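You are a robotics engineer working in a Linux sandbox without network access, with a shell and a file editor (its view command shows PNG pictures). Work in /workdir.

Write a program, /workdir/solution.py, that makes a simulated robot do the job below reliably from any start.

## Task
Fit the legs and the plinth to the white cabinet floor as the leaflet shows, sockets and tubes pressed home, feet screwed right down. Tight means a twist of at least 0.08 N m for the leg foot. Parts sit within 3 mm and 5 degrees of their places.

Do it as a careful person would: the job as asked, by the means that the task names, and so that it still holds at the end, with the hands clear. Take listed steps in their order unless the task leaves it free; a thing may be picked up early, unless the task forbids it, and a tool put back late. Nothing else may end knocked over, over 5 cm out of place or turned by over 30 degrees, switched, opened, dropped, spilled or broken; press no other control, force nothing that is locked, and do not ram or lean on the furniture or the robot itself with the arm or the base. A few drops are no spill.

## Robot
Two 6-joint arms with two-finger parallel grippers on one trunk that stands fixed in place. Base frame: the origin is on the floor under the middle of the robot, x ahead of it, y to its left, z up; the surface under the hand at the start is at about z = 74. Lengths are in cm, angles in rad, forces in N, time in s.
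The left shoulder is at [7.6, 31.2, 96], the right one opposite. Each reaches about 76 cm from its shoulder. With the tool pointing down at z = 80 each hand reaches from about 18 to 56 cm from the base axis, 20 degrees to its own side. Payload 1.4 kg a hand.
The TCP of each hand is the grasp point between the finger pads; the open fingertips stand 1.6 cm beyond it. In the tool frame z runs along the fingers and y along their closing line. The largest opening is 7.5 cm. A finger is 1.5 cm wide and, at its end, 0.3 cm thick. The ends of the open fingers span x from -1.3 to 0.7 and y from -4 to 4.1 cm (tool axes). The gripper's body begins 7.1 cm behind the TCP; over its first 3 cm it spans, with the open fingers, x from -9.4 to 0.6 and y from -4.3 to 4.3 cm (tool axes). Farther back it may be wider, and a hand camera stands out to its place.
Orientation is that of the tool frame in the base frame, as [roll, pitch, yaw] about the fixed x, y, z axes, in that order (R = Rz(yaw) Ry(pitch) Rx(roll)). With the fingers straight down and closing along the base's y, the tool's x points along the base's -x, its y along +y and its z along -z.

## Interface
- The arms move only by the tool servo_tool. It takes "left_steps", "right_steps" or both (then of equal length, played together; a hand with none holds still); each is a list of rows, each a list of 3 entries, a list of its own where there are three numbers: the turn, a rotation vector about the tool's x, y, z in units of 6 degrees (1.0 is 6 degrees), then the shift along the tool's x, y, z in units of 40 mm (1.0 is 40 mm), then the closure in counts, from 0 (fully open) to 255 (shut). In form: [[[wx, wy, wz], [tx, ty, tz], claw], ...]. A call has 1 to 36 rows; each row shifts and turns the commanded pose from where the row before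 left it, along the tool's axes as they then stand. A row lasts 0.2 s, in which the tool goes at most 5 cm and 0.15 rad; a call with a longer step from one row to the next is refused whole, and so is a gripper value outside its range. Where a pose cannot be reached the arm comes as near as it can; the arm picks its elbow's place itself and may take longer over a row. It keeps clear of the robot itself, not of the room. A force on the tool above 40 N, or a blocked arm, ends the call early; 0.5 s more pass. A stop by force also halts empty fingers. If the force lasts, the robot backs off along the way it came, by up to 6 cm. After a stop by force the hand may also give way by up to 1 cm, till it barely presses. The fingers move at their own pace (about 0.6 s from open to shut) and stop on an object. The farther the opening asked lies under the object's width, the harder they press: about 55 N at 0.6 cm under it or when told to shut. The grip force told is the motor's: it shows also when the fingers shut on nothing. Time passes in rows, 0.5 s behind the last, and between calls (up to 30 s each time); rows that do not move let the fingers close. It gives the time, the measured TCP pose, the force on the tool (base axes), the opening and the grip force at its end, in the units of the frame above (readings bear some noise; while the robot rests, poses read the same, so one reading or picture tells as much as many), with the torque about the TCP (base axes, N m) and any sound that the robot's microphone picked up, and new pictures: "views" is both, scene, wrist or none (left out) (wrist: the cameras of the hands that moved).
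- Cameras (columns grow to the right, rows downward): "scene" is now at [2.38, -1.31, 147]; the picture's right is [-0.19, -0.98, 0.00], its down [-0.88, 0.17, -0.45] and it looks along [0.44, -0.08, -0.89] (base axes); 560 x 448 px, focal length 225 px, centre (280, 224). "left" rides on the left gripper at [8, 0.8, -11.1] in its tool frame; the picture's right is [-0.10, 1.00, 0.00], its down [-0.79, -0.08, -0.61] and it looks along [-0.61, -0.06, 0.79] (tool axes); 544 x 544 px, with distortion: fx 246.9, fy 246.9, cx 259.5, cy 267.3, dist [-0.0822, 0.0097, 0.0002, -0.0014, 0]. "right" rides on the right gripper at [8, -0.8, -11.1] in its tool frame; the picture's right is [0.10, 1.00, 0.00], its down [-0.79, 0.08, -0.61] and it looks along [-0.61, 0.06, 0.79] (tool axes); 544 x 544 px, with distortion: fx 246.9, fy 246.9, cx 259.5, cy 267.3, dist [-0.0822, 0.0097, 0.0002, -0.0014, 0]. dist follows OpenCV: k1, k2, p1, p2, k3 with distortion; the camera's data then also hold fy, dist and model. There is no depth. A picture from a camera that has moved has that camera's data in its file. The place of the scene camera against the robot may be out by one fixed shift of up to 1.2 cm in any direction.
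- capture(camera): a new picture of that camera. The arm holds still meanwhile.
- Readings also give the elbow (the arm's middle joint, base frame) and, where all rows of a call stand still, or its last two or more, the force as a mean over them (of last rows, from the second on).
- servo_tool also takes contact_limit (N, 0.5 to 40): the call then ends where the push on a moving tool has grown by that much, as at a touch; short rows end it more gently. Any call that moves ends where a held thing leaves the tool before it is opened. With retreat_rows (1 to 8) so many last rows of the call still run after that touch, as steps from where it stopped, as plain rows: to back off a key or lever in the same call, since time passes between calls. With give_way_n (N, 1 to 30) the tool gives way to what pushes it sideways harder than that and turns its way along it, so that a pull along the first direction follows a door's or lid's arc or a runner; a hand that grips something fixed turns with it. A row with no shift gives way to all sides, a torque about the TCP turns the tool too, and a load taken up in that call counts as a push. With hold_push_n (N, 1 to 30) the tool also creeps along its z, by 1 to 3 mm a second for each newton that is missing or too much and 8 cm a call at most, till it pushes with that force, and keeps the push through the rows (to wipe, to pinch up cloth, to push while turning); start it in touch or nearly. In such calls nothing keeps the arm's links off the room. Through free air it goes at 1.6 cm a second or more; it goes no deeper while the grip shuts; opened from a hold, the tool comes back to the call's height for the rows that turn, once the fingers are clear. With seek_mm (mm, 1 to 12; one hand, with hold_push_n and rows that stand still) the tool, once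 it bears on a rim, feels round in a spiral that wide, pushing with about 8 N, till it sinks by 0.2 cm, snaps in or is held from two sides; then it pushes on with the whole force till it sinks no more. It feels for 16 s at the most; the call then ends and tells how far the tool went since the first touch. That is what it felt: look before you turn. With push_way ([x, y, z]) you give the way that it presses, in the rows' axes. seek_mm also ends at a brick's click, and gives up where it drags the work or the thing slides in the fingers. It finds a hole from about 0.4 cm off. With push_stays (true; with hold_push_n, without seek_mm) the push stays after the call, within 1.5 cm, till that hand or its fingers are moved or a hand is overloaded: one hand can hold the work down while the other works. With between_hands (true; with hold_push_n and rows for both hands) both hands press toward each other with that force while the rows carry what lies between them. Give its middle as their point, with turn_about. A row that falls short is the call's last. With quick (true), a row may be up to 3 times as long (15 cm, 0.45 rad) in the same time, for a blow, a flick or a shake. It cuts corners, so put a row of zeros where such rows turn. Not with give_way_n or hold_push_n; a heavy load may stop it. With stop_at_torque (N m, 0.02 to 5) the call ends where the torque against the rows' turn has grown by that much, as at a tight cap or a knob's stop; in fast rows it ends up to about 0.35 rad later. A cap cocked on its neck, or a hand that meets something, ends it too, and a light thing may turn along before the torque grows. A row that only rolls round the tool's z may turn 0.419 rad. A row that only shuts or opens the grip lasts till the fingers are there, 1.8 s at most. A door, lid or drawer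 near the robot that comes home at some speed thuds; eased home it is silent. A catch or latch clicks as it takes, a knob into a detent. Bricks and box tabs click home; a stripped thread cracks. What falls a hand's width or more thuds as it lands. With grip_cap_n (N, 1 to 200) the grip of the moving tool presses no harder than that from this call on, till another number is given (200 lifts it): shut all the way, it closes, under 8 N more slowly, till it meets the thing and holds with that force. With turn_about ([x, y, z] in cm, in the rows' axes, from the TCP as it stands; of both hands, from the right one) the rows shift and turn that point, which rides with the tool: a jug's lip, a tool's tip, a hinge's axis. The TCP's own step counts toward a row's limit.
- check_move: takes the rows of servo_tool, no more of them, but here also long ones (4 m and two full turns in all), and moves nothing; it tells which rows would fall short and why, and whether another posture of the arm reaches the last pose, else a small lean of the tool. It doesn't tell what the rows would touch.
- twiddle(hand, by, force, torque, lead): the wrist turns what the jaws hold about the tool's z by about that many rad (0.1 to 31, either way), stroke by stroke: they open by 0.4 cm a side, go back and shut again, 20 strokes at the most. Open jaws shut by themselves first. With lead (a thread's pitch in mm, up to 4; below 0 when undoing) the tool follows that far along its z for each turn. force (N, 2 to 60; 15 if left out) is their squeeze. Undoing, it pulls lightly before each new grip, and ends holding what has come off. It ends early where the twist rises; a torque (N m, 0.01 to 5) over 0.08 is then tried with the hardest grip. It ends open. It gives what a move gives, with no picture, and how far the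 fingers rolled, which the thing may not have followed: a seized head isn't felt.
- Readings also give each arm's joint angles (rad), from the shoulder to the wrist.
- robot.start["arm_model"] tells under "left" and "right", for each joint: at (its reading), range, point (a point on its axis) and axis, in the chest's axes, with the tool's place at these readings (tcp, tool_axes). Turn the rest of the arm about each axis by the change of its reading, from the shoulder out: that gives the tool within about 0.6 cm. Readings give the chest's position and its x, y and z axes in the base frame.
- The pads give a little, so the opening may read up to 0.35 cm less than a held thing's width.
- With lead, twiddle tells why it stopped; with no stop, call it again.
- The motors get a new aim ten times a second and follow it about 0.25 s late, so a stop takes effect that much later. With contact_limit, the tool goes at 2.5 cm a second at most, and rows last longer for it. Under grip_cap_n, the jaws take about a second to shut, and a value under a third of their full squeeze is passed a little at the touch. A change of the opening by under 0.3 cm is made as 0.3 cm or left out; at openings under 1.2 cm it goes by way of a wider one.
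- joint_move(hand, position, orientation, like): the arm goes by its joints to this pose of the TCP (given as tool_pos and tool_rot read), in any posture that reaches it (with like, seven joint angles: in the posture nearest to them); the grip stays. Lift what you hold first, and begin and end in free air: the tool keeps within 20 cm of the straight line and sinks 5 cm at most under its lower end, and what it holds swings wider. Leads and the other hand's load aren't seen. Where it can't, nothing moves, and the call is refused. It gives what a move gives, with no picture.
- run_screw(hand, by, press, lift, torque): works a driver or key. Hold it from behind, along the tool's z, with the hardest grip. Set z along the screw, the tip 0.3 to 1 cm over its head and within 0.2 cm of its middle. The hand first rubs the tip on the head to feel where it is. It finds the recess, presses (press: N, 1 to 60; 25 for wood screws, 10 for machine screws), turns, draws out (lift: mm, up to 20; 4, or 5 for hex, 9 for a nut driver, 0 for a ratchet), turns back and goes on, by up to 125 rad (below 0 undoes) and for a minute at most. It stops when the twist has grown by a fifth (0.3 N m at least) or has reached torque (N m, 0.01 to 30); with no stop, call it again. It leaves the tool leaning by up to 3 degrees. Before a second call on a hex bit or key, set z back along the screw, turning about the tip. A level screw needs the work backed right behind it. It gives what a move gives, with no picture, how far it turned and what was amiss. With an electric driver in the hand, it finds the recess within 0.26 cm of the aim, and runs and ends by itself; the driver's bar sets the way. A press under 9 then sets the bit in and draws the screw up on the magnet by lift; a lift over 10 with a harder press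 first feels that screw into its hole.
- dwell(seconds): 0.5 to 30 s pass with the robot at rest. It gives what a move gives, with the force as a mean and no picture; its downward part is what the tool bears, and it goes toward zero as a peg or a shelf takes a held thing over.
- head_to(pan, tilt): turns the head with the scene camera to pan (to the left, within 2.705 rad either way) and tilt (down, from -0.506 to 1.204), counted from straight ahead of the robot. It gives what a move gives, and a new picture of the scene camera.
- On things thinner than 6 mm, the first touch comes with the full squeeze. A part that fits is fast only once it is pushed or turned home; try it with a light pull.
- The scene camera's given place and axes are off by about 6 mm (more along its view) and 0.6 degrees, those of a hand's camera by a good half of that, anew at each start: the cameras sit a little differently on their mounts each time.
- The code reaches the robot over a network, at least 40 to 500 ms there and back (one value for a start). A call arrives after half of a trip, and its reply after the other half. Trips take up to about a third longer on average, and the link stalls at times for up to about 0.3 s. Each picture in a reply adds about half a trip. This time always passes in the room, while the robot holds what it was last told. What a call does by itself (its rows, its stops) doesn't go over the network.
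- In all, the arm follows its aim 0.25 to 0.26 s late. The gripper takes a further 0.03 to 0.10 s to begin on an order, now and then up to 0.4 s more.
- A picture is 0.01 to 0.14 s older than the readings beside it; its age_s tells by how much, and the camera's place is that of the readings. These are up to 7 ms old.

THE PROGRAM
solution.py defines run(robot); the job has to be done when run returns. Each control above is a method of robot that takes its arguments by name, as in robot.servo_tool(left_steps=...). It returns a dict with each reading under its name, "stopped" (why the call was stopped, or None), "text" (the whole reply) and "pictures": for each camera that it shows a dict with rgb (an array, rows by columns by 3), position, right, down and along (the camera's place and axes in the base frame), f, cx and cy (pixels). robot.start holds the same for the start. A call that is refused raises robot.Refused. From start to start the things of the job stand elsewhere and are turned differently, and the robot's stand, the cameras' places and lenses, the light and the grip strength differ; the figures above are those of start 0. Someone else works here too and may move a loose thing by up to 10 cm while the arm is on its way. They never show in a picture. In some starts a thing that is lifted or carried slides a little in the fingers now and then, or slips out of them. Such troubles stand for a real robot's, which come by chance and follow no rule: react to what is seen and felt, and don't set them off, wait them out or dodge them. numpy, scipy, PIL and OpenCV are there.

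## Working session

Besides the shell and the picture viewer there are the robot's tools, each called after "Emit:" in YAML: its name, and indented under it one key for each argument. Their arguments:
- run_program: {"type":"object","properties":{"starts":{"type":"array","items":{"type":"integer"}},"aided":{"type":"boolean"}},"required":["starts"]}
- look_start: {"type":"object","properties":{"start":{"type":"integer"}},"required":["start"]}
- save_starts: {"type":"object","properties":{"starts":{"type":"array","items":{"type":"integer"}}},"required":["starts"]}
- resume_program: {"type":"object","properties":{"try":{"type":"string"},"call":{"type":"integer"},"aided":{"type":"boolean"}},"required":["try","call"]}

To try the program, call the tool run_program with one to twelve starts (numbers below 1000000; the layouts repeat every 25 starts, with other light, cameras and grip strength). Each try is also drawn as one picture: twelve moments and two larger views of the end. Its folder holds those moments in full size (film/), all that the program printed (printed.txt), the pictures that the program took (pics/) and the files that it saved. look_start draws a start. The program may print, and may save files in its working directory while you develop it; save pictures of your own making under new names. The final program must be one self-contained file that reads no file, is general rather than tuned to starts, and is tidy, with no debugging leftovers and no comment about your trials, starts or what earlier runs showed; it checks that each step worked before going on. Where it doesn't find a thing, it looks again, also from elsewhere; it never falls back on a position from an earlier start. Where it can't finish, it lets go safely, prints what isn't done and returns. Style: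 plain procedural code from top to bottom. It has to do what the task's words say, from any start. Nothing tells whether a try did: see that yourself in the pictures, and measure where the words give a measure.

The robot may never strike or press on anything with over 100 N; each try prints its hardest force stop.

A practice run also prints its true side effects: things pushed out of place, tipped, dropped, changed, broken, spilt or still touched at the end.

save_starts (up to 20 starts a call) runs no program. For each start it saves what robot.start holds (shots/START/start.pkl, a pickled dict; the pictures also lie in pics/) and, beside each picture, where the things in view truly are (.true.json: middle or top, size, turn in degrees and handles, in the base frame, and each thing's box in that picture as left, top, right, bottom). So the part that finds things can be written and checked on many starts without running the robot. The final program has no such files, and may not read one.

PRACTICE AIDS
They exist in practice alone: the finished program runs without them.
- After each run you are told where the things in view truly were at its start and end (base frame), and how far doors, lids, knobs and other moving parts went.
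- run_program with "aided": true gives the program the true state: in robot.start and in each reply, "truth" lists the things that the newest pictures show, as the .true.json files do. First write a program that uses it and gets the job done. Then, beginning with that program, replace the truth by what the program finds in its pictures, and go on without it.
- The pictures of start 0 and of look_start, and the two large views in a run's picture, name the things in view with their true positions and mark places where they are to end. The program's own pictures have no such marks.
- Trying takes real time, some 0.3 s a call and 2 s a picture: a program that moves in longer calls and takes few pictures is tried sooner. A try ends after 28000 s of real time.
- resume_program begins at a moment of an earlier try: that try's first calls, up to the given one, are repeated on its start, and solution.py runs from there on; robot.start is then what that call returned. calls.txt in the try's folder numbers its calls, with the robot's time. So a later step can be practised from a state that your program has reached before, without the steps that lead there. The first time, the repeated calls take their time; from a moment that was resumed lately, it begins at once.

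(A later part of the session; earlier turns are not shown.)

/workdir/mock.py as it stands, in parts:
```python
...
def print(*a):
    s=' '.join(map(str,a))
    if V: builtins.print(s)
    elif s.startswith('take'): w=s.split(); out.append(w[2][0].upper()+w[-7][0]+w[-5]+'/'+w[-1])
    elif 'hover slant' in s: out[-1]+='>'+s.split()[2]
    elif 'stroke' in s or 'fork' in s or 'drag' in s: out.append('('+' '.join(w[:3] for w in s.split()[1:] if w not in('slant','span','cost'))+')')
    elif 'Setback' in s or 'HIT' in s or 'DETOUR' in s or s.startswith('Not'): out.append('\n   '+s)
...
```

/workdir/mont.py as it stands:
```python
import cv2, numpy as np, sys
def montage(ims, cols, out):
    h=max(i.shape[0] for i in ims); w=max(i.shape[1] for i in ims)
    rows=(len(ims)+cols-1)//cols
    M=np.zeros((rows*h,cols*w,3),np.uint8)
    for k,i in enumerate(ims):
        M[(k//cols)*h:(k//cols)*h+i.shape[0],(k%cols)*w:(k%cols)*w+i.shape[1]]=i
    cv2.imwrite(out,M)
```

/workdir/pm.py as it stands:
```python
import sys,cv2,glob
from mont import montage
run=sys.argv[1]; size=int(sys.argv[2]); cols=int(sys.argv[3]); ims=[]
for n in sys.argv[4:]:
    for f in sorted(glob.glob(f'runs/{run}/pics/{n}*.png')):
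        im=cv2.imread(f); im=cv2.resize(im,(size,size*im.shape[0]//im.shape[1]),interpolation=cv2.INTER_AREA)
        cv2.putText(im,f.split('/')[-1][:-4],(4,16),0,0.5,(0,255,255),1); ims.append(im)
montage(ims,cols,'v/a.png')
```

```bash
cd /workdir && cat src/l_plinth.py | grep -v '#D$'
```

```text
# ---------------------------------------------------------------- the plinth
# One hand can't hold the plinth upright as far out as its place. So it is first stood between
# the legs; there each hand pinches one end, askew.

PLINTH_SEAT = shift([8.55, 0, PLINTH.home])
PLINTH_STANDS = shift([[x, 0, FLOOR_TOP] for x in (-3, -2, -1)])
SLOTS = np.array([[0, 10.5, 4], [0, -10.5, 4]])
ENDS = np.array([[0, 15, 4], [0, -15, 4]])
BETWEEN_LEGS, BEYOND_LEGS = -2.0, PLINTH_SEAT[0, 3] + 1.2     # where it goes up and down, in x
TIPPED = 10 * DEG
OVER_FEET = FOOT.home + FOOT.height + 3.0                      # its height on the way there


def clip_yaw(clip):
    """Look from both sides how far a clip is turned on its tube."""
    poses, views = seats(CLIP, clip.seat) @ turn(Z, np.arange(0, 360, 3) * DEG), []
    for _ in range(3):
        sides = np.array([-Y, Y]) @ clip.pose[:3, :3].T
        look_at(spot(clip.pose, [3.2, 0, 2.5]) + 1.6 * sides, unit(sides + 1.3 * Z), 14, views, 2)
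        signs = [np.maximum(sign, 0.3 * sign) for sign in (part_signs(view, [clip]) for view in views)]
        edges = [(edge_maps(view, *cells(view, middle(clip))[::-1].astype(int)), view.unexplained) for view in views]
        best = best_match(views, signs, CLIP, poses, CELL, edges)
        if best.merit > 10:
            break
    pose = max(poses, key=lambda pose: pose[:3, 0] @ best.pose[:3, 0])
    fits = [fit(view, CLIP, pose, spread([0.05] * 3, [0, 0, 6]), [clip]) for view in views] + [(pose, 0.1)]
    tab = sum(share ** 4 * pose[:3, 0] for pose, share in fits)
    yaw = np.arctan2(tab[1], tab[0])
    clip.pose = seats(CLIP, clip.seat)[0] @ turn(Z, yaw)
    return yaw


def plan_nudge(clip, yaw):
    """The arm, and the poses of its shut fingers, that push a clip's tab round toward the plinth's side."""
    side, tube = np.sign(yaw), shift(LEGS[clip.seat])
    goal = make_thing(CLIP, clip.pose @ turn(Z, -side * min(abs(yaw), 50 * DEG)))
    tips = spot(tube @ turn(Z, yaw + side * np.linspace(55 * DEG, 15 * DEG - min(abs(yaw), 50 * DEG), 40)), [3.2, 0, 6.4])
    heading, slant, roll = (a.ravel() * DEG for a in np.meshgrid(range(-120, 121, 10), range(0, 76, 5), range(0, 360, 15)))
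    hands = turn(Z, heading) @ turn(Y, -slant) @ turn(Z, roll) @ DOWN @ shift([0.1, 0, -1.45])
    best = Record(cost=np.inf)
    for arm in job.arms:
        costs = sum(joint_strain(arm, shift(tip) @ hands) for tip in (tips[0] + HOVER * Z, tips[0], tips[-1]))
        costs = with_crowding(costs + slant ** 2 + parked(arm), arm, shift(tips[0]) @ hands, 0, job.things + job.bench)
        for tip in tips[[15, 30]]:
            costs = with_crowding(costs, arm, shift(tip) @ hands, 0, all_but(clip))
        if costs.min() < best.cost:
            best = Record(cost=costs.min(), arm=arm, poses=shift(tips) @ hands[costs.argmin()])
    if np.isinf(best.cost):
        raise Setback("the fingertips don't reach the clip's tab")
    gaps = arm_gaps(best.arm, posture(best.arm, best.poses, -0.1), 0, [goal])[0]
    return best.arm, best.poses[:1 + np.argmax(gaps <= max(gaps.min(), 0))]


def square_clip(clip):
    """A clip is free to turn on its tube; see that its tab faces the plinth's place."""
    for _ in range(8):
        yaw = clip_yaw(clip)
        if abs(yaw) < 10 * DEG:
            return
        arm, poses = plan_nudge(clip, yaw)
        ready_fingers(arm, 0)
        travel(arm, shift(HOVER * Z) @ poses[0], rest=0)
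        land(arm, poses[0], height=HOVER)
        follow(arm, posture(arm, poses[::-2][::-1], -0.1))
        follow(arm, posture(arm, poses[:-13:-4], -0.1), rest=0)
        follow(arm, upward_path(arm, HOVER), rest=0)
    raise Setback("a plinth clip does not face the plinth's side")


def plan_pinch(arm, plinth):
    """Choose how a hand takes its end of the plinth: as squarely and as deep as its reach allows."""
    heading, slant, bite = (a.ravel() for a in np.meshgrid(np.arange(0, 46, 2.5) * DEG, np.arange(40, 76, 5) * DEG, [1.1, 1.5, 1.9]))
    depth = (PLINTH.high[0] * np.sin(heading) + bite) / np.cos(heading)
    widths = PLINTH.high[0] * np.cos(heading) + depth * np.sin(heading)
    grasps = (shift(np.outer(arm.side * (15 - depth), Y) + 6.5 * Z) @ turn(Z, arm.side * (heading - 90 * DEG))
              @ shift(np.outer(arm.side * widths / 2, Y)) @ turn(Y, -slant) @ DOWN @ shift([0.85, 0, -1.6]))
    places = np.array([plinth.pose, PLINTH_SEAT, shift([BEYOND_LEGS, 0, FLOOR_TOP]), PLINTH_STANDS[-1]])
    costs = strain(arm, places[:, None] @ grasps, OVER_FEET - FLOOR_TOP).mean(0) + (heading / (20 * DEG)) ** 2 + 3 / bite ** 2
    for place in places[:2]:
        costs = with_crowding(costs, arm, place @ grasps, widths + 0.8, all_but(plinth))
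    if np.isinf(costs.min()):
        raise Setback(f"the {arm.name} hand can't reach the end of the plinth")
    arm.grip, arm.width = inv(grasps[costs.argmin()]), widths[costs.argmin()]


def joined(poses):
    """The plinth's pose from two, each of which is right at one end."""
    left, right = map(spot, poses, ENDS)
    along = unit(left - right)
    front = unit(np.cross(along, sum(poses)[:3, 2]))
    return frame(front, along, np.cross(front, along), (left + right) / 2) @ shift(-ENDS.mean(0))


def end_signs(view, pose, shifts):
    """How well the plinth's near end fits the picture and the cabinet floor, for each of these shifts.

    Its lower and upper edge are the first that are met from its middle outward, but the lower
    one does not show against the side of the cabinet floor, which is of the same board.
    """
    end, eye, signs = 15 * view.arm.side, spot(inv(pose), spot(view.pose)), []
    for height, outward in [(0, -1), (PLINTH.height, 1)]:
        ladder = np.arange(-2.6, 3, 0.04)
        rungs = plane_grid(height + outward * ladder, np.linspace(0.4, 1.2, 9), end)[..., [1, 2, 0]]
        colours = np.log(colours_at(view, project(view, apply(pose, rungs))).mean(1) + 15)
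        colours += colours - colours.mean(1, keepdims=True)
        steps = norm(colours[4:] - colours[:-4], axis=1)
        first = steps / (steps + 0.05 + np.maximum.accumulate(np.r_[np.full(7, 0.1), steps[:-7]]))
        corners = shifts @ pose[:3, :3] + [0.8, end, height]
        seen_at = eye[2] + (corners[..., 2] - eye[2]) * (end - eye[1]) / (corners[..., 1] - eye[1])
        signs.append(np.interp(outward * (seen_at - height), ladder[2:-2], first))
    lower = spot(pose, [0.8, end, 0]) + shifts
    gap = lower[..., 2] - FLOOR_TOP
    merged = (abs(MAP[0, 0, 1] + CELL * cells(view, lower)[..., 0]) > FLOOR_HALF[1] - 0.15) & (gap < 0.15)
    return np.maximum(signs[0], 0.45 * merged) + signs[1] + np.interp(gap, [-0.4, -0.05, 0.05, 0.2], [-1, 0.15, 0.15, 0])


def fit_ends(plinth, guess, views):
    """The plinth's pose near a guess by a view of each end, the least share of its edges that were found, and its merit."""
    shifts = plane_grid(np.arange(-1.5, 1.51, 0.05), np.arange(-2, 2.01, 0.04), 0)[..., [2, 0, 1]]
    poses = [fit(view, PLINTH, guess, spread([0.3, 0.3, 0.3], [0, 2, 0]), [plinth])[0] for view in views]
    for _ in range(2):
        poses = [shift((spot(guess, end) - spot(pose, end)) * [0, 1, 1]) @ pose for pose, end in zip(poses, ENDS)]
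        signs = [end_signs(view, pose, shifts) - abs(shifts) @ [0, 0.15, 0.15] for view, pose in zip(views, poses)]
        merits = sum(sign.max(1) for sign in signs)
        along = merits.argmax()
        pose = joined([shift(shifts[along, sign[along].argmax()]) @ pose for pose, sign in zip(poses, signs)])
        poses, shares = zip(*(fit(view, PLINTH, pose, spread([0.25, 0.1, 0.05], [0, 2, 0.5]), [plinth]) for view in views))
    return Record(pose=joined(poses), share=min(shares), merit=merits.max() + 2 * sum(shares))


def place_plinth(plinth, views):
    """The plinth's best fit: about where it is reckoned to be, or with one end slid down in the fingers."""
    slid = [shift(end) @ turn(X, np.sign(end[1]) * 5 * DEG) @ shift(-end) for end in ENDS]
    fits = [fit_ends(plinth, plinth.pose @ slide, views) for slide in [np.eye(4)] + slid]
    return fits[np.argmax(np.array([found.merit for found in fits]) - [0, 0.1, 0.1])]


def see_plinth(plinth):
    """Set the plinth's pose by what each hand's camera shows of its own end."""
    found = place_plinth(plinth, [hand_view(arm) for arm in job.arms])
    if found.share < 0.35:
        job.things.remove(plinth)
        raise Setback("the plinth is not where it should be")
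    plinth.pose = found.pose


def regrip(plinth):
    """See how the plinth sits in both hands."""
    see_plinth(plinth)
    for arm in job.arms:
        arm.grip = inv(tool_pose(arm)) @ plinth.pose


def holding():
    return [arm for arm in job.arms if arm.opening > 1]


def held_pose():
    return joined([load_pose(arm) for arm in job.arms])


def carry(pose, rows, **options):
    """Take the hands that hold the plinth straight to where it has this pose."""
    follow_together({arm: nearest_path(arm, pose @ inv(arm.grip), rows) for arm in holding()}, **options)


def bear(plinth, pose, rows, **options):
    """Carry the plinth in both hands to a pose, and note where it has got to."""
    carry(pose, rows, **options)
    if len(holding()) < 2:
        raise Setback("the plinth slipped from a hand")
    plinth.pose = held_pose()
    if options.get("picture"):
        regrip(plinth)


def off_seat(plinth):
    return apply(plinth.pose, SLOTS) - apply(PLINTH_SEAT, SLOTS)


def hooked(plinth):
    return np.all((off_seat(plinth) > -1.2) & (off_seat(plinth) < [0.4, 1.2, PLINTH.entry - 0.5]))


def raise_up(plinth, **options):
    """Carry the plinth up till it is well above the feet."""
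    x, y, _ = spot(held_pose())
    bear(plinth, shift([x if x < LEGS[0, 0] else BEYOND_LEGS, y, OVER_FEET]), 16, **options)


def hook_on(plinth):
    """Carry the plinth over the legs, draw its back against the tabs and let its slots down on them."""
    raise_up(plinth, picture=True)
    if apply(plinth.pose, ENDS * [1, 1, 0])[:, 2].min() < OVER_FEET - 1.5:
        raise Setback("the plinth slid in the fingers")
    bear(plinth, shift([BEYOND_LEGS, 0, OVER_FEET]), 16, picture=True)
    for aside, pull in [(0, 0.4), (0, 0.7), (0.25, 0.55), (-0.25, 0.55), (0, 1.0)]:
        entry = shift([0, aside, PLINTH.entry]) @ PLINTH_SEAT @ turn(Y, -2 * DEG)
        bear(plinth, shift([1.2, 0, 2.4]) @ entry, 12, picture=True)
        bear(plinth, shift([0.7, 0, 1.2]) @ entry, 4)
        bear(plinth, shift([-pull, 0, 1.0]) @ entry, 5, rest=1)
        bear(plinth, shift([-pull, 0, -1.3]) @ entry, 8, rest=1, picture=True)
        if hooked(plinth):
            return
        bear(plinth, shift(1.2 * Z) @ entry, 6, rest=1)
    raise Setback("the plinth's slots do not go onto the tabs")


def let_down(plinth):
    """Lower the hooked plinth onto the cabinet floor, midway in the play of its slots."""
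    aside = -plinth.stray
    for _ in range(4):
        bear(plinth, shift([0, aside, 0.8]) @ PLINTH_SEAT, 4, rest=1)
        bear(plinth, shift([0, aside, -0.6]) @ PLINTH_SEAT, 6, rest=1, picture=True)
        miss = plinth.pose[1, 3] + plinth.stray
        if abs(miss) < 0.12 and off_seat(plinth)[:, 2].max() < 0.2:
            break
        aside -= 0.8 * miss


def pinch(plinth):
    """Take the plinth by both ends."""
    for arm in sorted(job.arms, key=parked):
        plan_pinch(arm, plinth)
        ready_fingers(arm, arm.width + 1.5)
        take_up_command(arm)
        follow(arm, route(arm, posture(arm, shift(1.3 * HOVER * Z) @ plinth.pose @ inv(arm.grip), 0)))
    see_plinth(plinth)
    for arm in job.arms:
        land(arm, plinth.pose @ inv(arm.grip), height=HOVER)
    job.squeeze = 20
    for arm in job.arms:
        arm.claw = closure(0)
    play({arm: [arm.command] * 5 for arm in job.arms}, picture=True)
    regrip(plinth)
    for arm in job.arms:
        arm.thrust = PLINTH.weight / 2 * Z - 4 * arm.side * Y


def release_both():
    for arm in job.arms:
        arm.thrust = 0
    play({arm: [arm.motor] * 2 for arm in job.arms})
    for arm in job.arms:
        arm.claw = closure(arm.opening + 0.8)
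    play({arm: [arm.command] * 3 for arm in job.arms})
    job.squeeze = 200
    follow_together({arm: upward_path(arm, 1.3 * HOVER) for arm in job.arms}, picture=True)


def see_hanging(plinth):
    """See where the plinth has come to rest, and how far along that is from where the hands took it to be.

    The views of its ends show little of that, so its back is looked at, too.
    """
    reckoned, views = plinth.pose[1, 3], []
    see_plinth(plinth)
    look_at(apply(plinth.pose, ENDS + 4 * Z), unit(Z - X), 28, views, 2)
    for view in views:
        pose, share = fit(view, PLINTH, plinth.pose, spread([0.05, 0.15, 0.05], [0, 0.5, 0]), [plinth])
        plinth.pose = shift((share > 0.35) * 0.7 * (pose[1, 3] - plinth.pose[1, 3]) * Y) @ plinth.pose
    plinth.stray = np.clip(plinth.pose[1, 3] - reckoned, -0.2, 0.2)


def stand_back(plinth):
    """Stand the plinth between the legs again; if one hand has lost it, the other only lowers its end."""
    if len(holding()) == 2 and held_pose()[0, 3] > 0:
        with suppress(Setback):
            raise_up(plinth)
            bear(plinth, shift([BETWEEN_LEGS, 0, OVER_FEET]), 16)
    if len(holding()) < 2 and plinth in job.things:
        job.things.remove(plinth)
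    plinth.pose = shift([BETWEEN_LEGS if held_pose()[0, 3] < LEGS[0, 0] else BEYOND_LEGS, 0, FLOOR_TOP])
    carry(shift(-0.3 * Z) @ plinth.pose, 16)


def hang_plinth(plinth):
    """Hang the plinth on the clips; if that fails, stand it between the legs again."""
    pinch(plinth)
    try:
        if not hooked(plinth):
            hook_on(plinth)
        let_down(plinth)
    except Setback:
        stand_back(plinth)
        raise
    finally:
        release_both()
    see_hanging(plinth)
    if np.any(abs(off_seat(plinth)) > [0.3, 0.2, 0.3]):
        raise Setback("the plinth does not hang in its place")
    plinth.seat, plinth.fast = 0, True


def make_way(parts):
    """Stand the plinth elsewhere on the table, if it keeps the hands from all of these parts."""
    if not parts or not loose(PLINTH) or any(hardship(part, np.eye(4)) < AWKWARD for part in parts):
        return
    plinth = loose(PLINTH)[0]
    ways = np.concatenate([middle(part) + np.outer(np.linspace(0, 0.6, 20), to_shoulder(part)) for part in parts])
    grid = plane_grid(np.arange(-12, 13, 4), np.arange(-60, 61, 3), 0).reshape(-1, 3)
    places = np.vstack([plinth.pose[None], (shift(grid)[:, None] @ resting(PLINTH, step=30)).reshape(-1, 4, 4)])
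    bases = apply(places, np.linspace(*ENDS * [1, 1.1, 0], 12))
    off_the_ways = norm(bases[:, :, None] - ways, axis=-1).min((1, 2)) > 9
    free = gaps_to([other for other in all_but(plinth) if other is not job.bench[0]], bases, 3).min(0) > 3.5
    places = places[off_the_ways & free & (distance(job.bench[0].kind.shape, bases).max(1) < 0.1)]
    if len(places) and not off_the_ways[0]:
        onward = (reach_costs(PLINTH, places, HOVER) + reach_costs(PLINTH, PLINTH_STANDS, HOVER).min(0)).min((1, 2))
        put_down(*bring(PLINTH, places[onward <= max(onward.min(), 12)]))


def right_plinth(plinth):
    """Stand a tipped plinth up: the open fingers come down astride its top, draw it over and shut gently."""
    stand, top = shift(plinth.pose[1, 3] * Y) @ PLINTH_STANDS[1], [0.8, 0, 8.6]
    lasts = stand @ PLINTH.grasps.poses[PLINTH.grasps.poses[:, 2, 3] < 8]
    firsts = shift(spot(plinth.pose, top) - spot(stand, top)) @ lasts
    costs = np.array([sum(with_crowding(strain(arm, poses, HOVER), arm, poses, 6, all_but(plinth)) for poses in (firsts, lasts))
                      + (lasts[:, 1, 3] / 3) ** 2 for arm in job.arms])
    if np.isinf(costs.min()):
        raise Setback("no hand can right the plinth")
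    a, best = np.unravel_index(costs.argmin(), costs.shape)
    arm = job.arms[a]
    ready_fingers(arm, 6)
    travel(arm, shift(1.3 * HOVER * Z) @ firsts[best])
    land(arm, firsts[best], height=HOVER)
    follow(arm, straight_path(arm, lasts[best], 12))
    job.squeeze, plinth.pose = 9, stand
    set_fingers(arm, 0, 8)
    job.squeeze = 200
    set_fingers(arm, 6, 3)
    follow(arm, upward_path(arm, 1.3 * HOVER), rest=0)


def fit_plinth():
    if not any(abs(middle(plinth)[:2]).max() < 12 for plinth in loose(PLINTH)):
        straighten(range(len(LEGS)))
        put_down(*bring(PLINTH, PLINTH_STANDS))
    plinth = loose(PLINTH)[0]
    if lean(plinth.pose) > TIPPED:
        right_plinth(plinth)
    if middle(plinth)[0] < LEGS[0, 0]:
        for leg in range(CLIP.count):
            square_clip(seated(CLIP, leg))
    hang_plinth(plinth)
```

```bash
cd /workdir && cat > /tmp/m.py <<'E'
import numpy as np
# end states as the run reply gave them: floor middle, sockets, tubes, feet, clips, plinth
R={
160:((39.5,1),[(44.7,11.5,76.5),(44.7,-9.5,76.5),(31.0,11.5,76.5),(31.0,-9.5,76.5)],[(44.7,11.5,80.4),(44.7,-9.5,80.4),(30.9,11.5,80.4),(31.0,-9.5,80.4)],[(44.7,11.5,84.2),(31.0,-9.5,84.2),(44.7,-9.5,84.2),(30.9,11.5,84.2)],[(45.3,11.5,79.7),(45.4,-9.6,79.7)],(48.5,0.9,80.7)),
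161:((49.5,-4),[(41,6.5,76.5),(54.7,6.5,76.5),(54.7,-14.5,76.4),(41,-14.5,76.5)],[(41,6.5,80.4),(54.7,-14.5,80.4),(41,-14.5,80.4),(54.7,6.5,80.4)],[(41,6.5,84.2),(41,-14.5,84.2),(54.7,-14.5,84.1),(54.7,6.5,84.2)],[(55.3,6.5,79.7),(55.3,-14.5,79.7)],(58.5,-3.9,80.7)),
162:((39.5,-19),[(44.7,-8.5,76.5),(31,-29.5,76.5),(44.7,-29.5,76.5),(31,-8.5,76.5)],[(31,-29.5,80.4),(44.7,-29.5,80.4),(31,-8.5,80.4),(44.7,-8.5,80.4)],[(44.7,-29.5,84.2),(31,-29.6,84.2),(31,-8.5,84.2),(44.7,-8.5,84.2)],[(45.4,-29.5,79.7),(45.4,-8.5,79.7)],(48.6,-18.9,80.7)),
163:((39.5,-14),[(30.9,-24.5,76.5),(31,-3.5,76.5),(44.6,-24.5,76.4),(44.7,-3.5,76.4)],[(30.9,-3.5,80.4),(44.6,-24.5,80.4),(44.7,-3.5,80.4),(30.9,-24.6,80.4)],[(30.9,-24.6,84.2),(44.7,-3.5,84.1),(30.9,-3.5,84.2),(44.6,-24.5,84.1)],[(45.2,-3.6,79.7),(45.4,-24.6,79.7)],(48.5,-14.2,80.7)),
164:((49.5,-14),[(54.6,-24.6,76.4),(40.9,-24.5,76.5),(54.7,-3.6,76.5),(41,-3.5,76.4)],[(40.9,-24.6,80.4),(54.6,-24.6,80.4),(41,-3.5,80.4),(54.7,-3.6,80.4)],[(54.7,-3.6,84.2),(40.9,-24.6,84.2),(54.6,-24.6,84.1),(41,-3.5,84.1)],[(55.3,-24.6,79.7),(55.4,-3.6,79.7)],(58.5,-14.2,80.7)),
165:((44.5,-4),[(49.6,-14.6,76.4),(49.7,6.4,76.4),(36,6.5,76.4),(35.9,-14.5,76.5)],[(49.7,6.4,80.4),(49.6,-14.6,80.4),(36,6.5,80.4),(35.9,-14.6,80.4)],[(49.6,-14.6,84.1),(49.7,6.4,84.1),(36,6.5,84.1),(35.9,-14.6,84.2)],[(50.4,6.4,79.7),(50.4,-14.6,79.7)],(53.5,-4.1,80.7)),
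166:((54.5,-14),[(59.7,-24.5,76.4),(46,-24.5,76.4),(46,-3.4,76.5),(59.7,-3.5,76.4)],[(46,-24.5,80.4),(46,-3.4,80.4),(59.7,-3.5,80.4),(59.7,-24.5,80.4)],[(46,-3.4,84.2),(59.7,-3.5,84.1),(46,-24.5,84.1),(59.7,-24.5,84.1)],[(60.3,-24.5,79.7),(60.3,-3.5,79.7)],(63.5,-14,80.7)),
167:((49.5,-14),[(54.6,-24.5,76.4),(40.9,-24.5,76.5),(54.7,-3.5,76.5),(41,-3.5,76.5)],[(41,-3.5,80.4),(54.6,-24.5,80.4),(54.7,-3.5,80.4),(40.9,-24.5,80.4)],[(54.6,-24.5,84.1),(41,-3.5,84.2),(54.7,-3.5,84.2),(40.9,-24.5,84.2)],[(55.2,-24.5,79.7),(55.4,-3.5,79.7)],(58.5,-14.1,80.7)),
168:((49.5,1),[(41,11.5,76.5),(41,-9.5,76.4),(54.7,-9.5,76.4),(54.7,11.5,76.5)],[(41,-9.5,80.4),(41,11.5,80.4),(54.7,-9.5,80.4),(54.7,11.5,80.4)],[(54.7,-9.5,84.1),(41,11.5,84.2),(54.7,11.5,84.2),(41,-9.5,84.1)],[(55.4,-9.6,79.7),(55.4,11.4,79.7)],(58.6,0.9,80.7)),
169:((54.5,-14),[(59.7,-24.5,76.4),(59.7,-3.5,76.5),(46,-24.5,76.4),(46,-3.5,76.5)],[(46,-24.5,80.4),(59.7,-24.5,80.4),(59.7,-3.5,80.4),(46,-3.5,80.4)],[(46,-3.5,84.2),(46,-24.5,84.1),(59.7,-3.5,84.2),(59.6,-24.5,84.1)],[(60.2,-24.5,79.7),(60.4,-3.5,79.8)],(63.5,-14.1,80.7))}
for s,(F,S,T,Ft,C,P) in R.items():
    L=np.array([(F[0]+a,F[1]+b) for a in(-8.5,5.2) for b in(-10.5,10.5)])
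    def off(ps,z,dx=0): return max(np.linalg.norm(np.c_[L+[dx,0],[z]*4]-p,axis=1).min() for p in ps)*10
    print(s,'worst mm: socket %.1f tube %.1f foot %.1f clip %.1f plinth %.1f'%(off(S,76.45),off(T,80.4),off(Ft,84.15),off(C,79.7,.65),10*np.linalg.norm(np.array(P)-[F[0]+9,F[1],80.7])))
E
python3 /tmp/m.py
```

```text
160 worst mm: socket 0.5 tube 1.0 foot 1.1 clip 1.1 plinth 1.0
161 worst mm: socket 0.5 tube 0.0 foot 0.5 clip 0.5 plinth 1.0
162 worst mm: socket 0.5 tube 0.0 foot 1.1 clip 0.5 plinth 1.4
163 worst mm: socket 1.1 tube 1.4 foot 1.5 clip 1.8 plinth 2.0
164 worst mm: socket 1.5 tube 1.4 foot 1.5 clip 1.1 plinth 2.0
165 worst mm: socket 1.5 tube 1.4 foot 1.5 clip 1.1 plinth 1.0
166 worst mm: socket 1.1 tube 1.0 foot 1.1 clip 0.5 plinth 0.0
167 worst mm: socket 1.1 tube 1.0 foot 1.1 clip 1.5 plinth 1.0
168 worst mm: socket 0.5 tube 0.0 foot 0.5 clip 1.1 plinth 1.4
169 worst mm: socket 0.5 tube 0.0 foot 1.1 clip 1.5 plinth 1.0
```

```bash
cd /workdir && for s in 164 167; do echo == $s; ls runs/057_start$s/pics | grep png | tail -50 | tr '\n' ' '; echo; done; grep -n "def put_down" -A32 src/*.py | grep -v '#D$' | cut -d- -f3-; grep -n "def let_go" -A22 src/*.py | grep -v '#D$'| cut -d- -f3-; grep -n "^def play" -A45 src/*.py | grep -v '#D$'| cut -d- -f3-;  grep -n "def set_fingers" -A14 src/*.py | grep -v '#D$'| cut -d- -f3-
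```

```text
== 164
755_right.png 760_right.png 765_right.png 771_right.png 776_right.png 781_right.png 786_right.png 791_right.png 796_right.png 802_right.png 804_right.png 807_left.png 810_right.png 819_scene.png 821_right.png 823_right.png 825_right.png 829_right.png 831_right.png 833_right.png 835_right.png 841_right.png 845_right.png 847_right.png 849_right.png 859_right.png 862_right.png 864_right.png 867_left.png 872_left.png 873_right.png 878_left.png 878_right.png 879_left.png 879_right.png 880_left.png 880_right.png 881_left.png 881_right.png 884_left.png 884_right.png 886_left.png 886_right.png 889_left.png 889_right.png 893_right.png 896_right.png 900_right.png 902_right.png 904_right.png 
== 167
616_right.png 622_right.png 633_right.png 638_right.png 643_right.png 648_right.png 654_right.png 659_right.png 664_right.png 669_right.png 674_right.png 680_right.png 682_right.png 686_left.png 689_right.png 699_scene.png 701_right.png 703_right.png 705_right.png 709_right.png 711_right.png 713_right.png 715_right.png 721_right.png 725_right.png 728_right.png 730_right.png 732_right.png 736_left.png 741_left.png 742_right.png 747_left.png 747_right.png 748_left.png 748_right.png 749_left.png 749_right.png 750_left.png 750_right.png 753_left.png 753_right.png 755_left.png 755_right.png 758_left.png 758_right.png 762_right.png 764_right.png 768_right.png 770_right.png 774_left.png 
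src/j_hand.py:65:def put_down(arm, place):
    thing = arm.load
    land(arm, place @ inv(arm.grip), 0.2)
    let_go(arm)
    thing.pose = place


def set_aside(arm):
    """Put the load down wherever that is easiest."""
    follow(arm, upward_path(arm, 2), rest=0)
    for any_lie in (False, True):
        places = PLINTH_STANDS if arm.load.kind is PLINTH else way_stations(arm.load, any_lie)
        poses, arm.width = places @ inv(arm.grip), arm.opening + 0.08
        costs = with_crowding(strain(arm, poses, HOVER), arm, poses, arm.width + 1.3, all_but(arm.load))
        if np.isfinite(costs.min()):
            break
    hold_over(arm, places[costs.argmin()], HOVER)
    put_down(arm, places[costs.argmin()])


def drag_nearer(plan):
    """Move a far part with the fingertips, and find it again."""
    arm, thing, before = plan.arm, plan.thing, middle(plan.thing)
    ready_fingers(arm, max(plan.opening, 3))
    travel(arm, shift(HOVER * Z) @ plan.poses[0], picture=True)
    if close_look(arm, thing):
        shifts = shift(middle(thing) - before + np.outer(np.arange(0, 1, 0.1), unit(spot(arm.shoulder) - before) * [1, 1, 0]))
        poses = shifts[np.isfinite(strain(arm, shifts @ plan.poses[0], HOVER)).argmax()] @ plan.poses
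        arm.claw = closure(plan.opening)
        land(arm, poses[0], height=HOVER)
        if not plan.rolls:
            close_in(arm, poses[0])
src/j_hand.py:45:def let_go(arm, rise=HOVER):
    """Open the fingers and draw the hand up, ready for a picture. The plinth tips easily, so it gets what room there is."""
    thing = arm.load
    openings = arm.width + np.linspace(1.3, 4.3 if thing.kind is PLINTH else 1.3, 7)
    gaps = arm_gaps(arm, np.tile(arm.q, (7, 1)), openings, job.things + job.bench).min(0)
    thing.pose, arm.load = load_pose(arm), None
    job.things.append(thing)
    set_fingers(arm, openings[gaps >= min(gaps[0], 0.8)].max(), 3)
    follow(arm, upward_path(arm, rise), picture=True)


def hold_over(arm, place, rise):
    """Carry the load to this height over a place, and see how it sits in the fingers."""
    travel(arm, shift(rise * Z) @ place @ inv(arm.grip), picture=True)
    if not holds(arm):
        raise Setback(f"the {arm.load.kind.name} slipped in the fingers")
    look_in_hand(arm)


def put_down(arm, place):
    thing = arm.load
    land(arm, place @ inv(arm.grip), 0.2)
src/c_motion.py:46:def play(moves, picture=False):
    """Send each of these arms its run of motor commands; the runs are played together."""
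    while any(map(len, moves.values())):
        runs = {arm: command_rows(arm.command, np.clip(commands, LOWEST, HIGHEST)) for arm, commands in moves.items()}
        count = max(map(len, runs.values()))
        for rows in runs.values():
            rows += [([0, 0, 0], [0, 0, 0], rows[-1][2])] * (count - len(rows))
        steps = {arm.name + "_steps": [[w, t, arm.claw] for w, t, _ in rows[:36]] for arm, rows in runs.items()}
        reply = job.robot.servo_tool(**steps, views="wrist" if picture and count <= 36 else "none",
                                     grip_cap_n=job.squeeze)
        job.heard += str(reply.get("heard") or "")
        stop = reply["stopped"]
        done = min([count, 36] + [int(row) for row in re.findall(r"in row (\d+)", stop or "")])
        for arm, rows in runs.items():
            arm.command = rows[done - 1][2]
            read_arm(arm, reply)
            if stop:
                arm.command = arm.motor
            if stop or "out of reach" in reply["text"]:
                take_up_command(arm)
        if stop and not all(harmless(stop, arm, rows[done - 1][2]) for arm, rows in runs.items()):
            raise Setback(f"a move was {stop}")
        moves = {arm: [command for _, _, command in rows[done:]] for arm, rows in runs.items()}


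def send(arm, commands, picture=False):
    play({arm: commands}, picture)


def motor_command(arm, q, way, effort):
    """The command that brings the joints to q, moving them this way against their friction."""
    torque = weight_torque(q) - effort
    lag = FRICTION + LOAD_FRICTION * abs(torque) + np.where(way > 0, arm.lag[0], arm.lag[1])
    return q - arm.errors[:6] - arm.errors[18:24] * torque + way * (lag + arm.errors[24:]) + effort / STIFFNESS


def effort_for(arm, q, force, point=(0, 0, 1)):
    """Joint torques that bear the load and press down at a point of the tool, as far as they may."""
    effort = (arm.thrust - force * Z) @ shoulder_pose(arm)[:3, :3] @ joint_rates(q, point)[:3] / 100
    effort /= max(abs(effort / STIFFNESS).max() / MOST_LEAD, 1)
    if arm.load:
        effort += joint_rates(q, spot(arm.grip, arm.load.kind.middle))[2] * arm.load.kind.weight / 100
    return effort

src/c_motion.py:195:def set_fingers(arm, opening, rows=2, picture=False):
    arm.claw = closure(opening)
    send(arm, [arm.command] * rows, picture)
```

```bash
cd /workdir && python3 pm.py 057_start164 330 5 829 831 833 835 841 845 847 849 859 862 && cp v/a.png v/p164.png; python3 pm.py 057_start167 330 5 705 709 711 713 715 721 725 728 730 732 && cp v/a.png v/p167.png; sed -n '750,800p' runs/057_start164/calls.txt | tr '\n' ';'; echo; sed -n '636,672p' runs/057_start167/calls.txt | tr '\n' ';'; grep -n "def harmless" -A12 src/*.py | cut -d- -f3-
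```

```text
750 2127.4 s joint_move;751 2129.1 s servo_tool;752 2130.7 s servo_tool;753 2134.1 s servo_tool;754 2134.5 s capture;755 2136.5 s joint_move;756 2141.3 s servo_tool;757 2142.7 s joint_move;758 2146.4 s servo_tool;759 2147.8 s joint_move;760 2152.3 s servo_tool;761 2154.6 s servo_tool;762 2156.2 s servo_tool;763 2157.9 s joint_move;764 2161.8 s servo_tool;765 2163.3 s joint_move;766 2165.7 s servo_tool;767 2167.1 s joint_move;768 2171.8 s servo_tool;769 2173.6 s joint_move;770 2178.5 s servo_tool;771 2182.9 s servo_tool;772 2184.7 s servo_tool;773 2186.8 s servo_tool;774 2188.8 s servo_tool;775 2189.9 s joint_move;776 2197.1 s servo_tool;777 2200.8 s servo_tool;778 2202.7 s servo_tool;779 2204.6 s servo_tool;780 2207.0 s servo_tool;781 2208.9 s joint_move;782 2217.0 s servo_tool;783 2218.4 s joint_move;784 2222.1 s servo_tool;785 2224.4 s joint_move;786 2229.9 s servo_tool;787 2233.0 s servo_tool;788 2234.8 s servo_tool;789 2239.0 s servo_tool;790 2240.4 s servo_tool;791 2242.6 s servo_tool;792 2245.1 s servo_tool;793 2246.1 s joint_move;794 2254.1 s servo_tool;795 2255.4 s joint_move;796 2262.1 s servo_tool;797 2264.6 s joint_move;798 2269.3 s servo_tool;799 2277.5 s servo_tool;800 2278.6 s joint_move;
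636 1736.1 s servo_tool;637 1737.5 s servo_tool;638 1740.8 s servo_tool;639 1740.9 s capture;640 1742.6 s joint_move;641 1745.8 s servo_tool;642 1746.9 s joint_move;643 1750.3 s servo_tool;644 1751.4 s joint_move;645 1755.2 s servo_tool;646 1757.3 s servo_tool;647 1758.6 s servo_tool;648 1760.1 s joint_move;649 1763.3 s servo_tool;650 1764.5 s joint_move;651 1768.9 s servo_tool;652 1770.0 s joint_move;653 1773.8 s servo_tool;654 1775.4 s joint_move;655 1780.5 s servo_tool;656 1784.3 s servo_tool;657 1786.0 s servo_tool;658 1787.6 s servo_tool;659 1789.4 s servo_tool;660 1790.3 s joint_move;661 1796.8 s servo_tool;662 1800.4 s servo_tool;663 1802.1 s servo_tool;664 1803.5 s servo_tool;665 1805.8 s servo_tool;666 1807.3 s joint_move;667 1815.2 s servo_tool;668 1817.7 s servo_tool;669 1818.7 s joint_move;670 1824.2 s servo_tool;671 1826.4 s joint_move;672 1831.5 s servo_tool;src/c_motion.py:40:def harmless(stop, arm, aim):
    """Whether a stop came only from the arm's trailing its aim, or from fingers that were to hold nothing."""
    trailing = "blocked" in stop and "on something" not in stop
    return (trailing or ("left the tool" in stop and not arm.load)) and abs(aim - arm.motor).max() < 0.15


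def play(moves, picture=False):
    """Send each of these arms its run of motor commands; the runs are played together."""
    while any(map(len, moves.values())):
        runs = {arm: command_rows(arm.command, np.clip(commands, LOWEST, HIGHEST)) for arm, commands in moves.items()}
        count = max(map(len, runs.values()))
        for rows in runs.values():
            rows += [([0, 0, 0], [0, 0, 0], rows[-1][2])] * (count - len(rows))
```

View /workdir/v/p164.png

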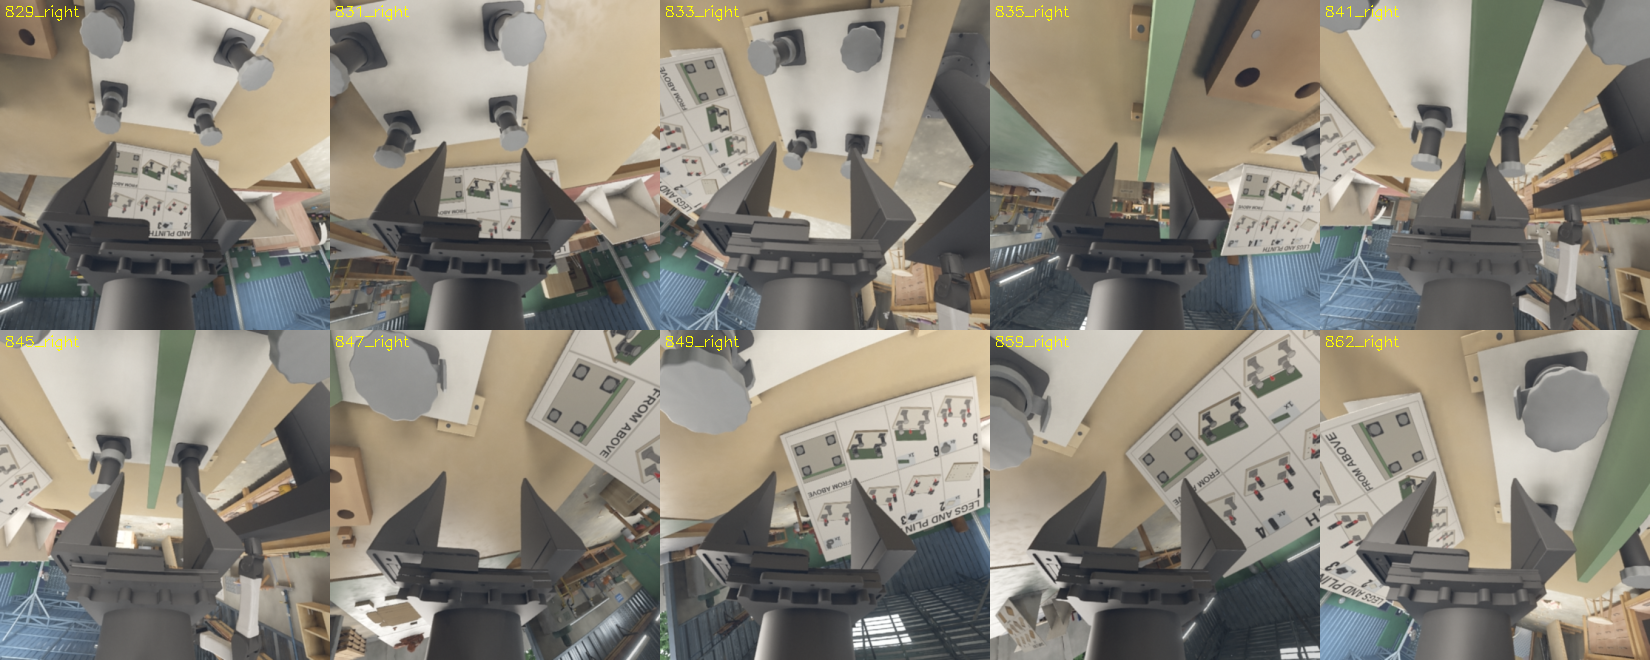

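View /workdir/v/p167.png

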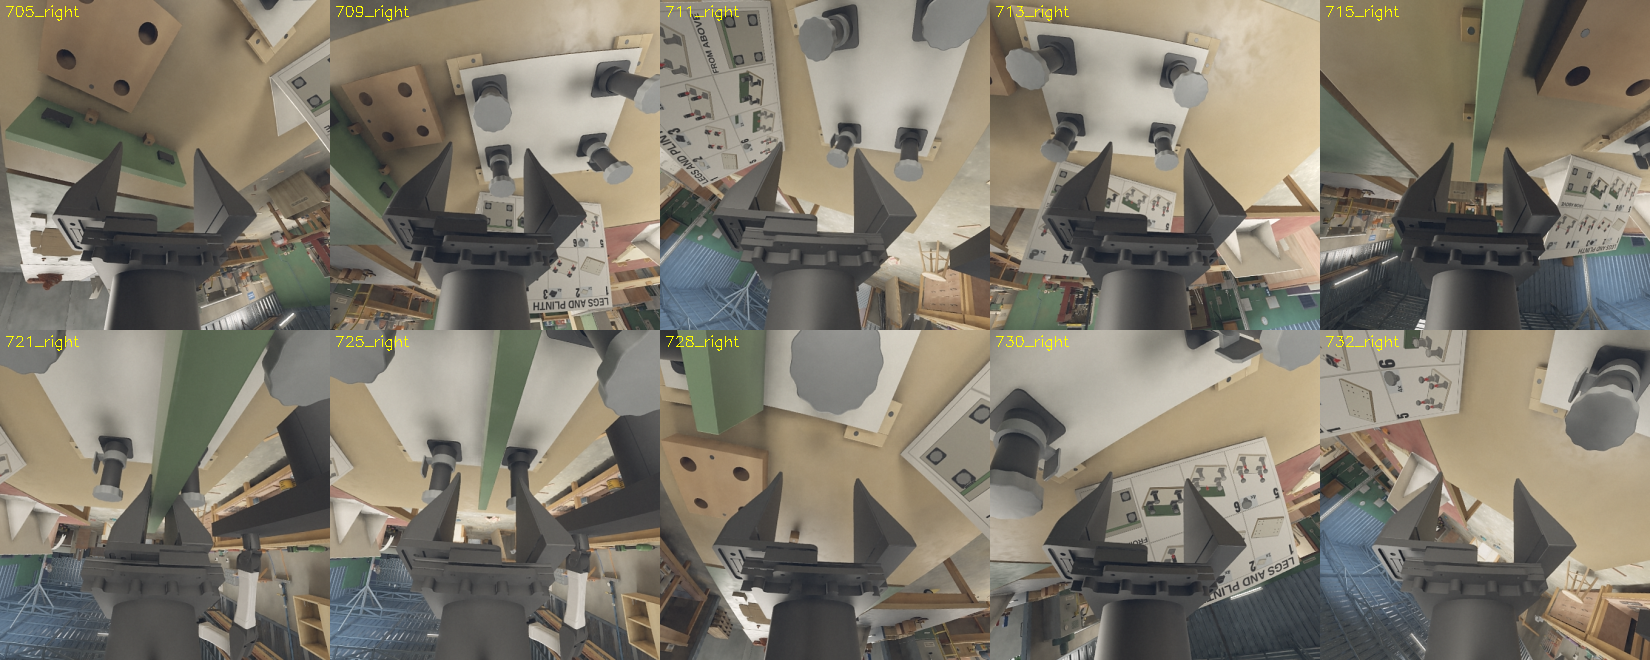

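```bash
cd /workdir && python3 pm.py 057_start164 400 4 810 819 821 823 && cp v/a.png v/p164.png; python3 pm.py 057_start167 400 4 689 699 701 703 && cp v/a.png v/p167.png; python3 - <<'E'
import cv2,numpy as np
a=cv2.imread('v/p164.png');b=cv2.imread('v/p167.png');print(a.shape,b.shape);cv2.imwrite('v/a.png',np.vstack([a,b]))
E
sed -n '738,756p' runs/057_start164/calls.txt | tr '\n' ';'; echo; sed -n '624,641p' runs/057_start167/calls.txt | tr '\n' ';'; echo; grep -n "^def take" -A45 src/j_hand.py src/i_*.py 2>/dev/null | grep -v '#D$' | cut -d- -f3- | head -90; grep -n "^def bring" -A28 src/*.py | grep -v '#D$' | cut -d- -f3-
```

```text
(400, 1600, 3) (400, 1600, 3)
738 2084.5 s joint_move;739 2088.3 s servo_tool;740 2093.6 s servo_tool;741 2094.7 s joint_move;742 2102.5 s servo_tool;743 2110.9 s servo_tool;744 2112.0 s joint_move;745 2115.9 s servo_tool;746 2120.0 s servo_tool;747 2121.8 s servo_tool;748 2123.7 s servo_tool;749 2126.4 s servo_tool;750 2127.4 s joint_move;751 2129.1 s servo_tool;752 2130.7 s servo_tool;753 2134.1 s servo_tool;754 2134.5 s capture;755 2136.5 s joint_move;756 2141.3 s servo_tool;
624 1702.9 s joint_move;625 1710.8 s servo_tool;626 1711.7 s servo_tool;627 1718.7 s servo_tool;628 1719.5 s joint_move;629 1723.2 s servo_tool;630 1727.0 s servo_tool;631 1728.6 s servo_tool;632 1729.6 s servo_tool;633 1731.5 s servo_tool;634 1733.8 s servo_tool;635 1734.7 s joint_move;636 1736.1 s servo_tool;637 1737.5 s servo_tool;638 1740.8 s servo_tool;639 1740.9 s capture;640 1742.6 s joint_move;641 1745.8 s servo_tool;
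src/j_hand.py:11:def take(plan):
    """Pick a part up as planned; False if a close look calls for a new plan.

    A far part is drawn nearer as it is lifted, so that it stays in reach if it falls.
    """
    arm, thing, before = plan.arm, plan.thing, plan.thing.pose
    ready_fingers(arm, plan.opening)
    travel(arm, shift(HOVER * Z) @ plan.pick, picture=True)
    if not close_look(arm, thing):
        return False
    change = step_to(before, thing.pose)[3:]
    if thing.kind.symmetry > 4:
        change -= before[:3, 2] * (before[:3, 2] @ change)
    pick = shift(middle(thing)) @ turn(change) @ shift(-spot(before, thing.kind.middle)) @ plan.pick
    if np.isinf(strain(arm, pick, HOVER)):
        return False
    thing.balked = plan.width
    land(arm, pick, height=HOVER)
    close_in(arm, pick)
    set_fingers(arm, 0, 4)
    job.things.remove(thing)
    arm.width = plan.width
    arm.grip = arm.first_grip = nudged(np.eye(4), step_to(np.eye(4), inv(tool_pose(arm)) @ pick) * [1, 0, 1, 0, 1, 0]) @ plan.grip
    if not holds(arm):
        set_fingers(arm, plan.opening, 3)
        raise Setback(f"the fingers missed the {thing.kind.name}")
    arm.load, thing.balked = thing, 0.0
    backward = -pick[:3, 2] * [1, 1, 0] * (norm(to_shoulder(thing)) > 62)
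    follow(arm, upward_path(arm, HOVER, Z + backward), rest=0)
    return True


def let_go(arm, rise=HOVER):
    """Open the fingers and draw the hand up, ready for a picture. The plinth tips easily, so it gets what room there is."""
    thing = arm.load
    openings = arm.width + np.linspace(1.3, 4.3 if thing.kind is PLINTH else 1.3, 7)
    gaps = arm_gaps(arm, np.tile(arm.q, (7, 1)), openings, job.things + job.bench).min(0)
    thing.pose, arm.load = load_pose(arm), None
    job.things.append(thing)
    set_fingers(arm, openings[gaps >= min(gaps[0], 0.8)].max(), 3)
    follow(arm, upward_path(arm, rise), picture=True)


src/j_hand.py:113:def bring(kind, goals, allowed=True):
    """Bring one of the loose parts of a kind over one of the goals; gives the arm and that goal."""
    candidates = [thing for thing in loose(kind) if norm((middle(thing) - spot(goals[0]))[:2]) < 6] or loose(kind)
    for _ in range(16):
        plans = [plan_carry(thing, goals, kind.grasps.fitting & allowed) for thing in candidates]
        drags = [plan_drag(thing) for thing in candidates] if all(plan.cost > TOUCH_COST for plan in plans) else []
        plan = min(plans + drags, key=lambda plan: plan.cost, default=Record(cost=np.inf))
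        if np.isinf(plan.cost):
            raise Setback(f"there is no {kind.name} that can be taken")
        candidates = [plan.thing]
        if plan in drags:
            drag_nearer(plan)
            candidates = loose(kind)
        elif take(plan):
            hold_over(plan.arm, plan.place, kind.entry + 2 if plan.moves == 1 else HOVER)
            if plan.moves == 1:
                return plan.arm, plan.place
            put_down(plan.arm, plan.place)
    raise Setback(f"the {kind.name} can't be brought to its place")


def rake_nearer(arm):
    """Roll a tube that lies beyond the fingertips nearer, under another one that is held by its end."""
    end_on = (TUBE.grasps.poses[:, 2, 2] < -0.999) & (TUBE.grasps.poses[:, 2, 3] > 7)
    bring(TUBE, way_stations(loose(TUBE)[0]), np.outer([other is arm for other in job.arms], end_on))
    if not loose(TUBE):
        raise Setback("the far leg tube is not in sight")
    tube = loose(TUBE)[0]
```

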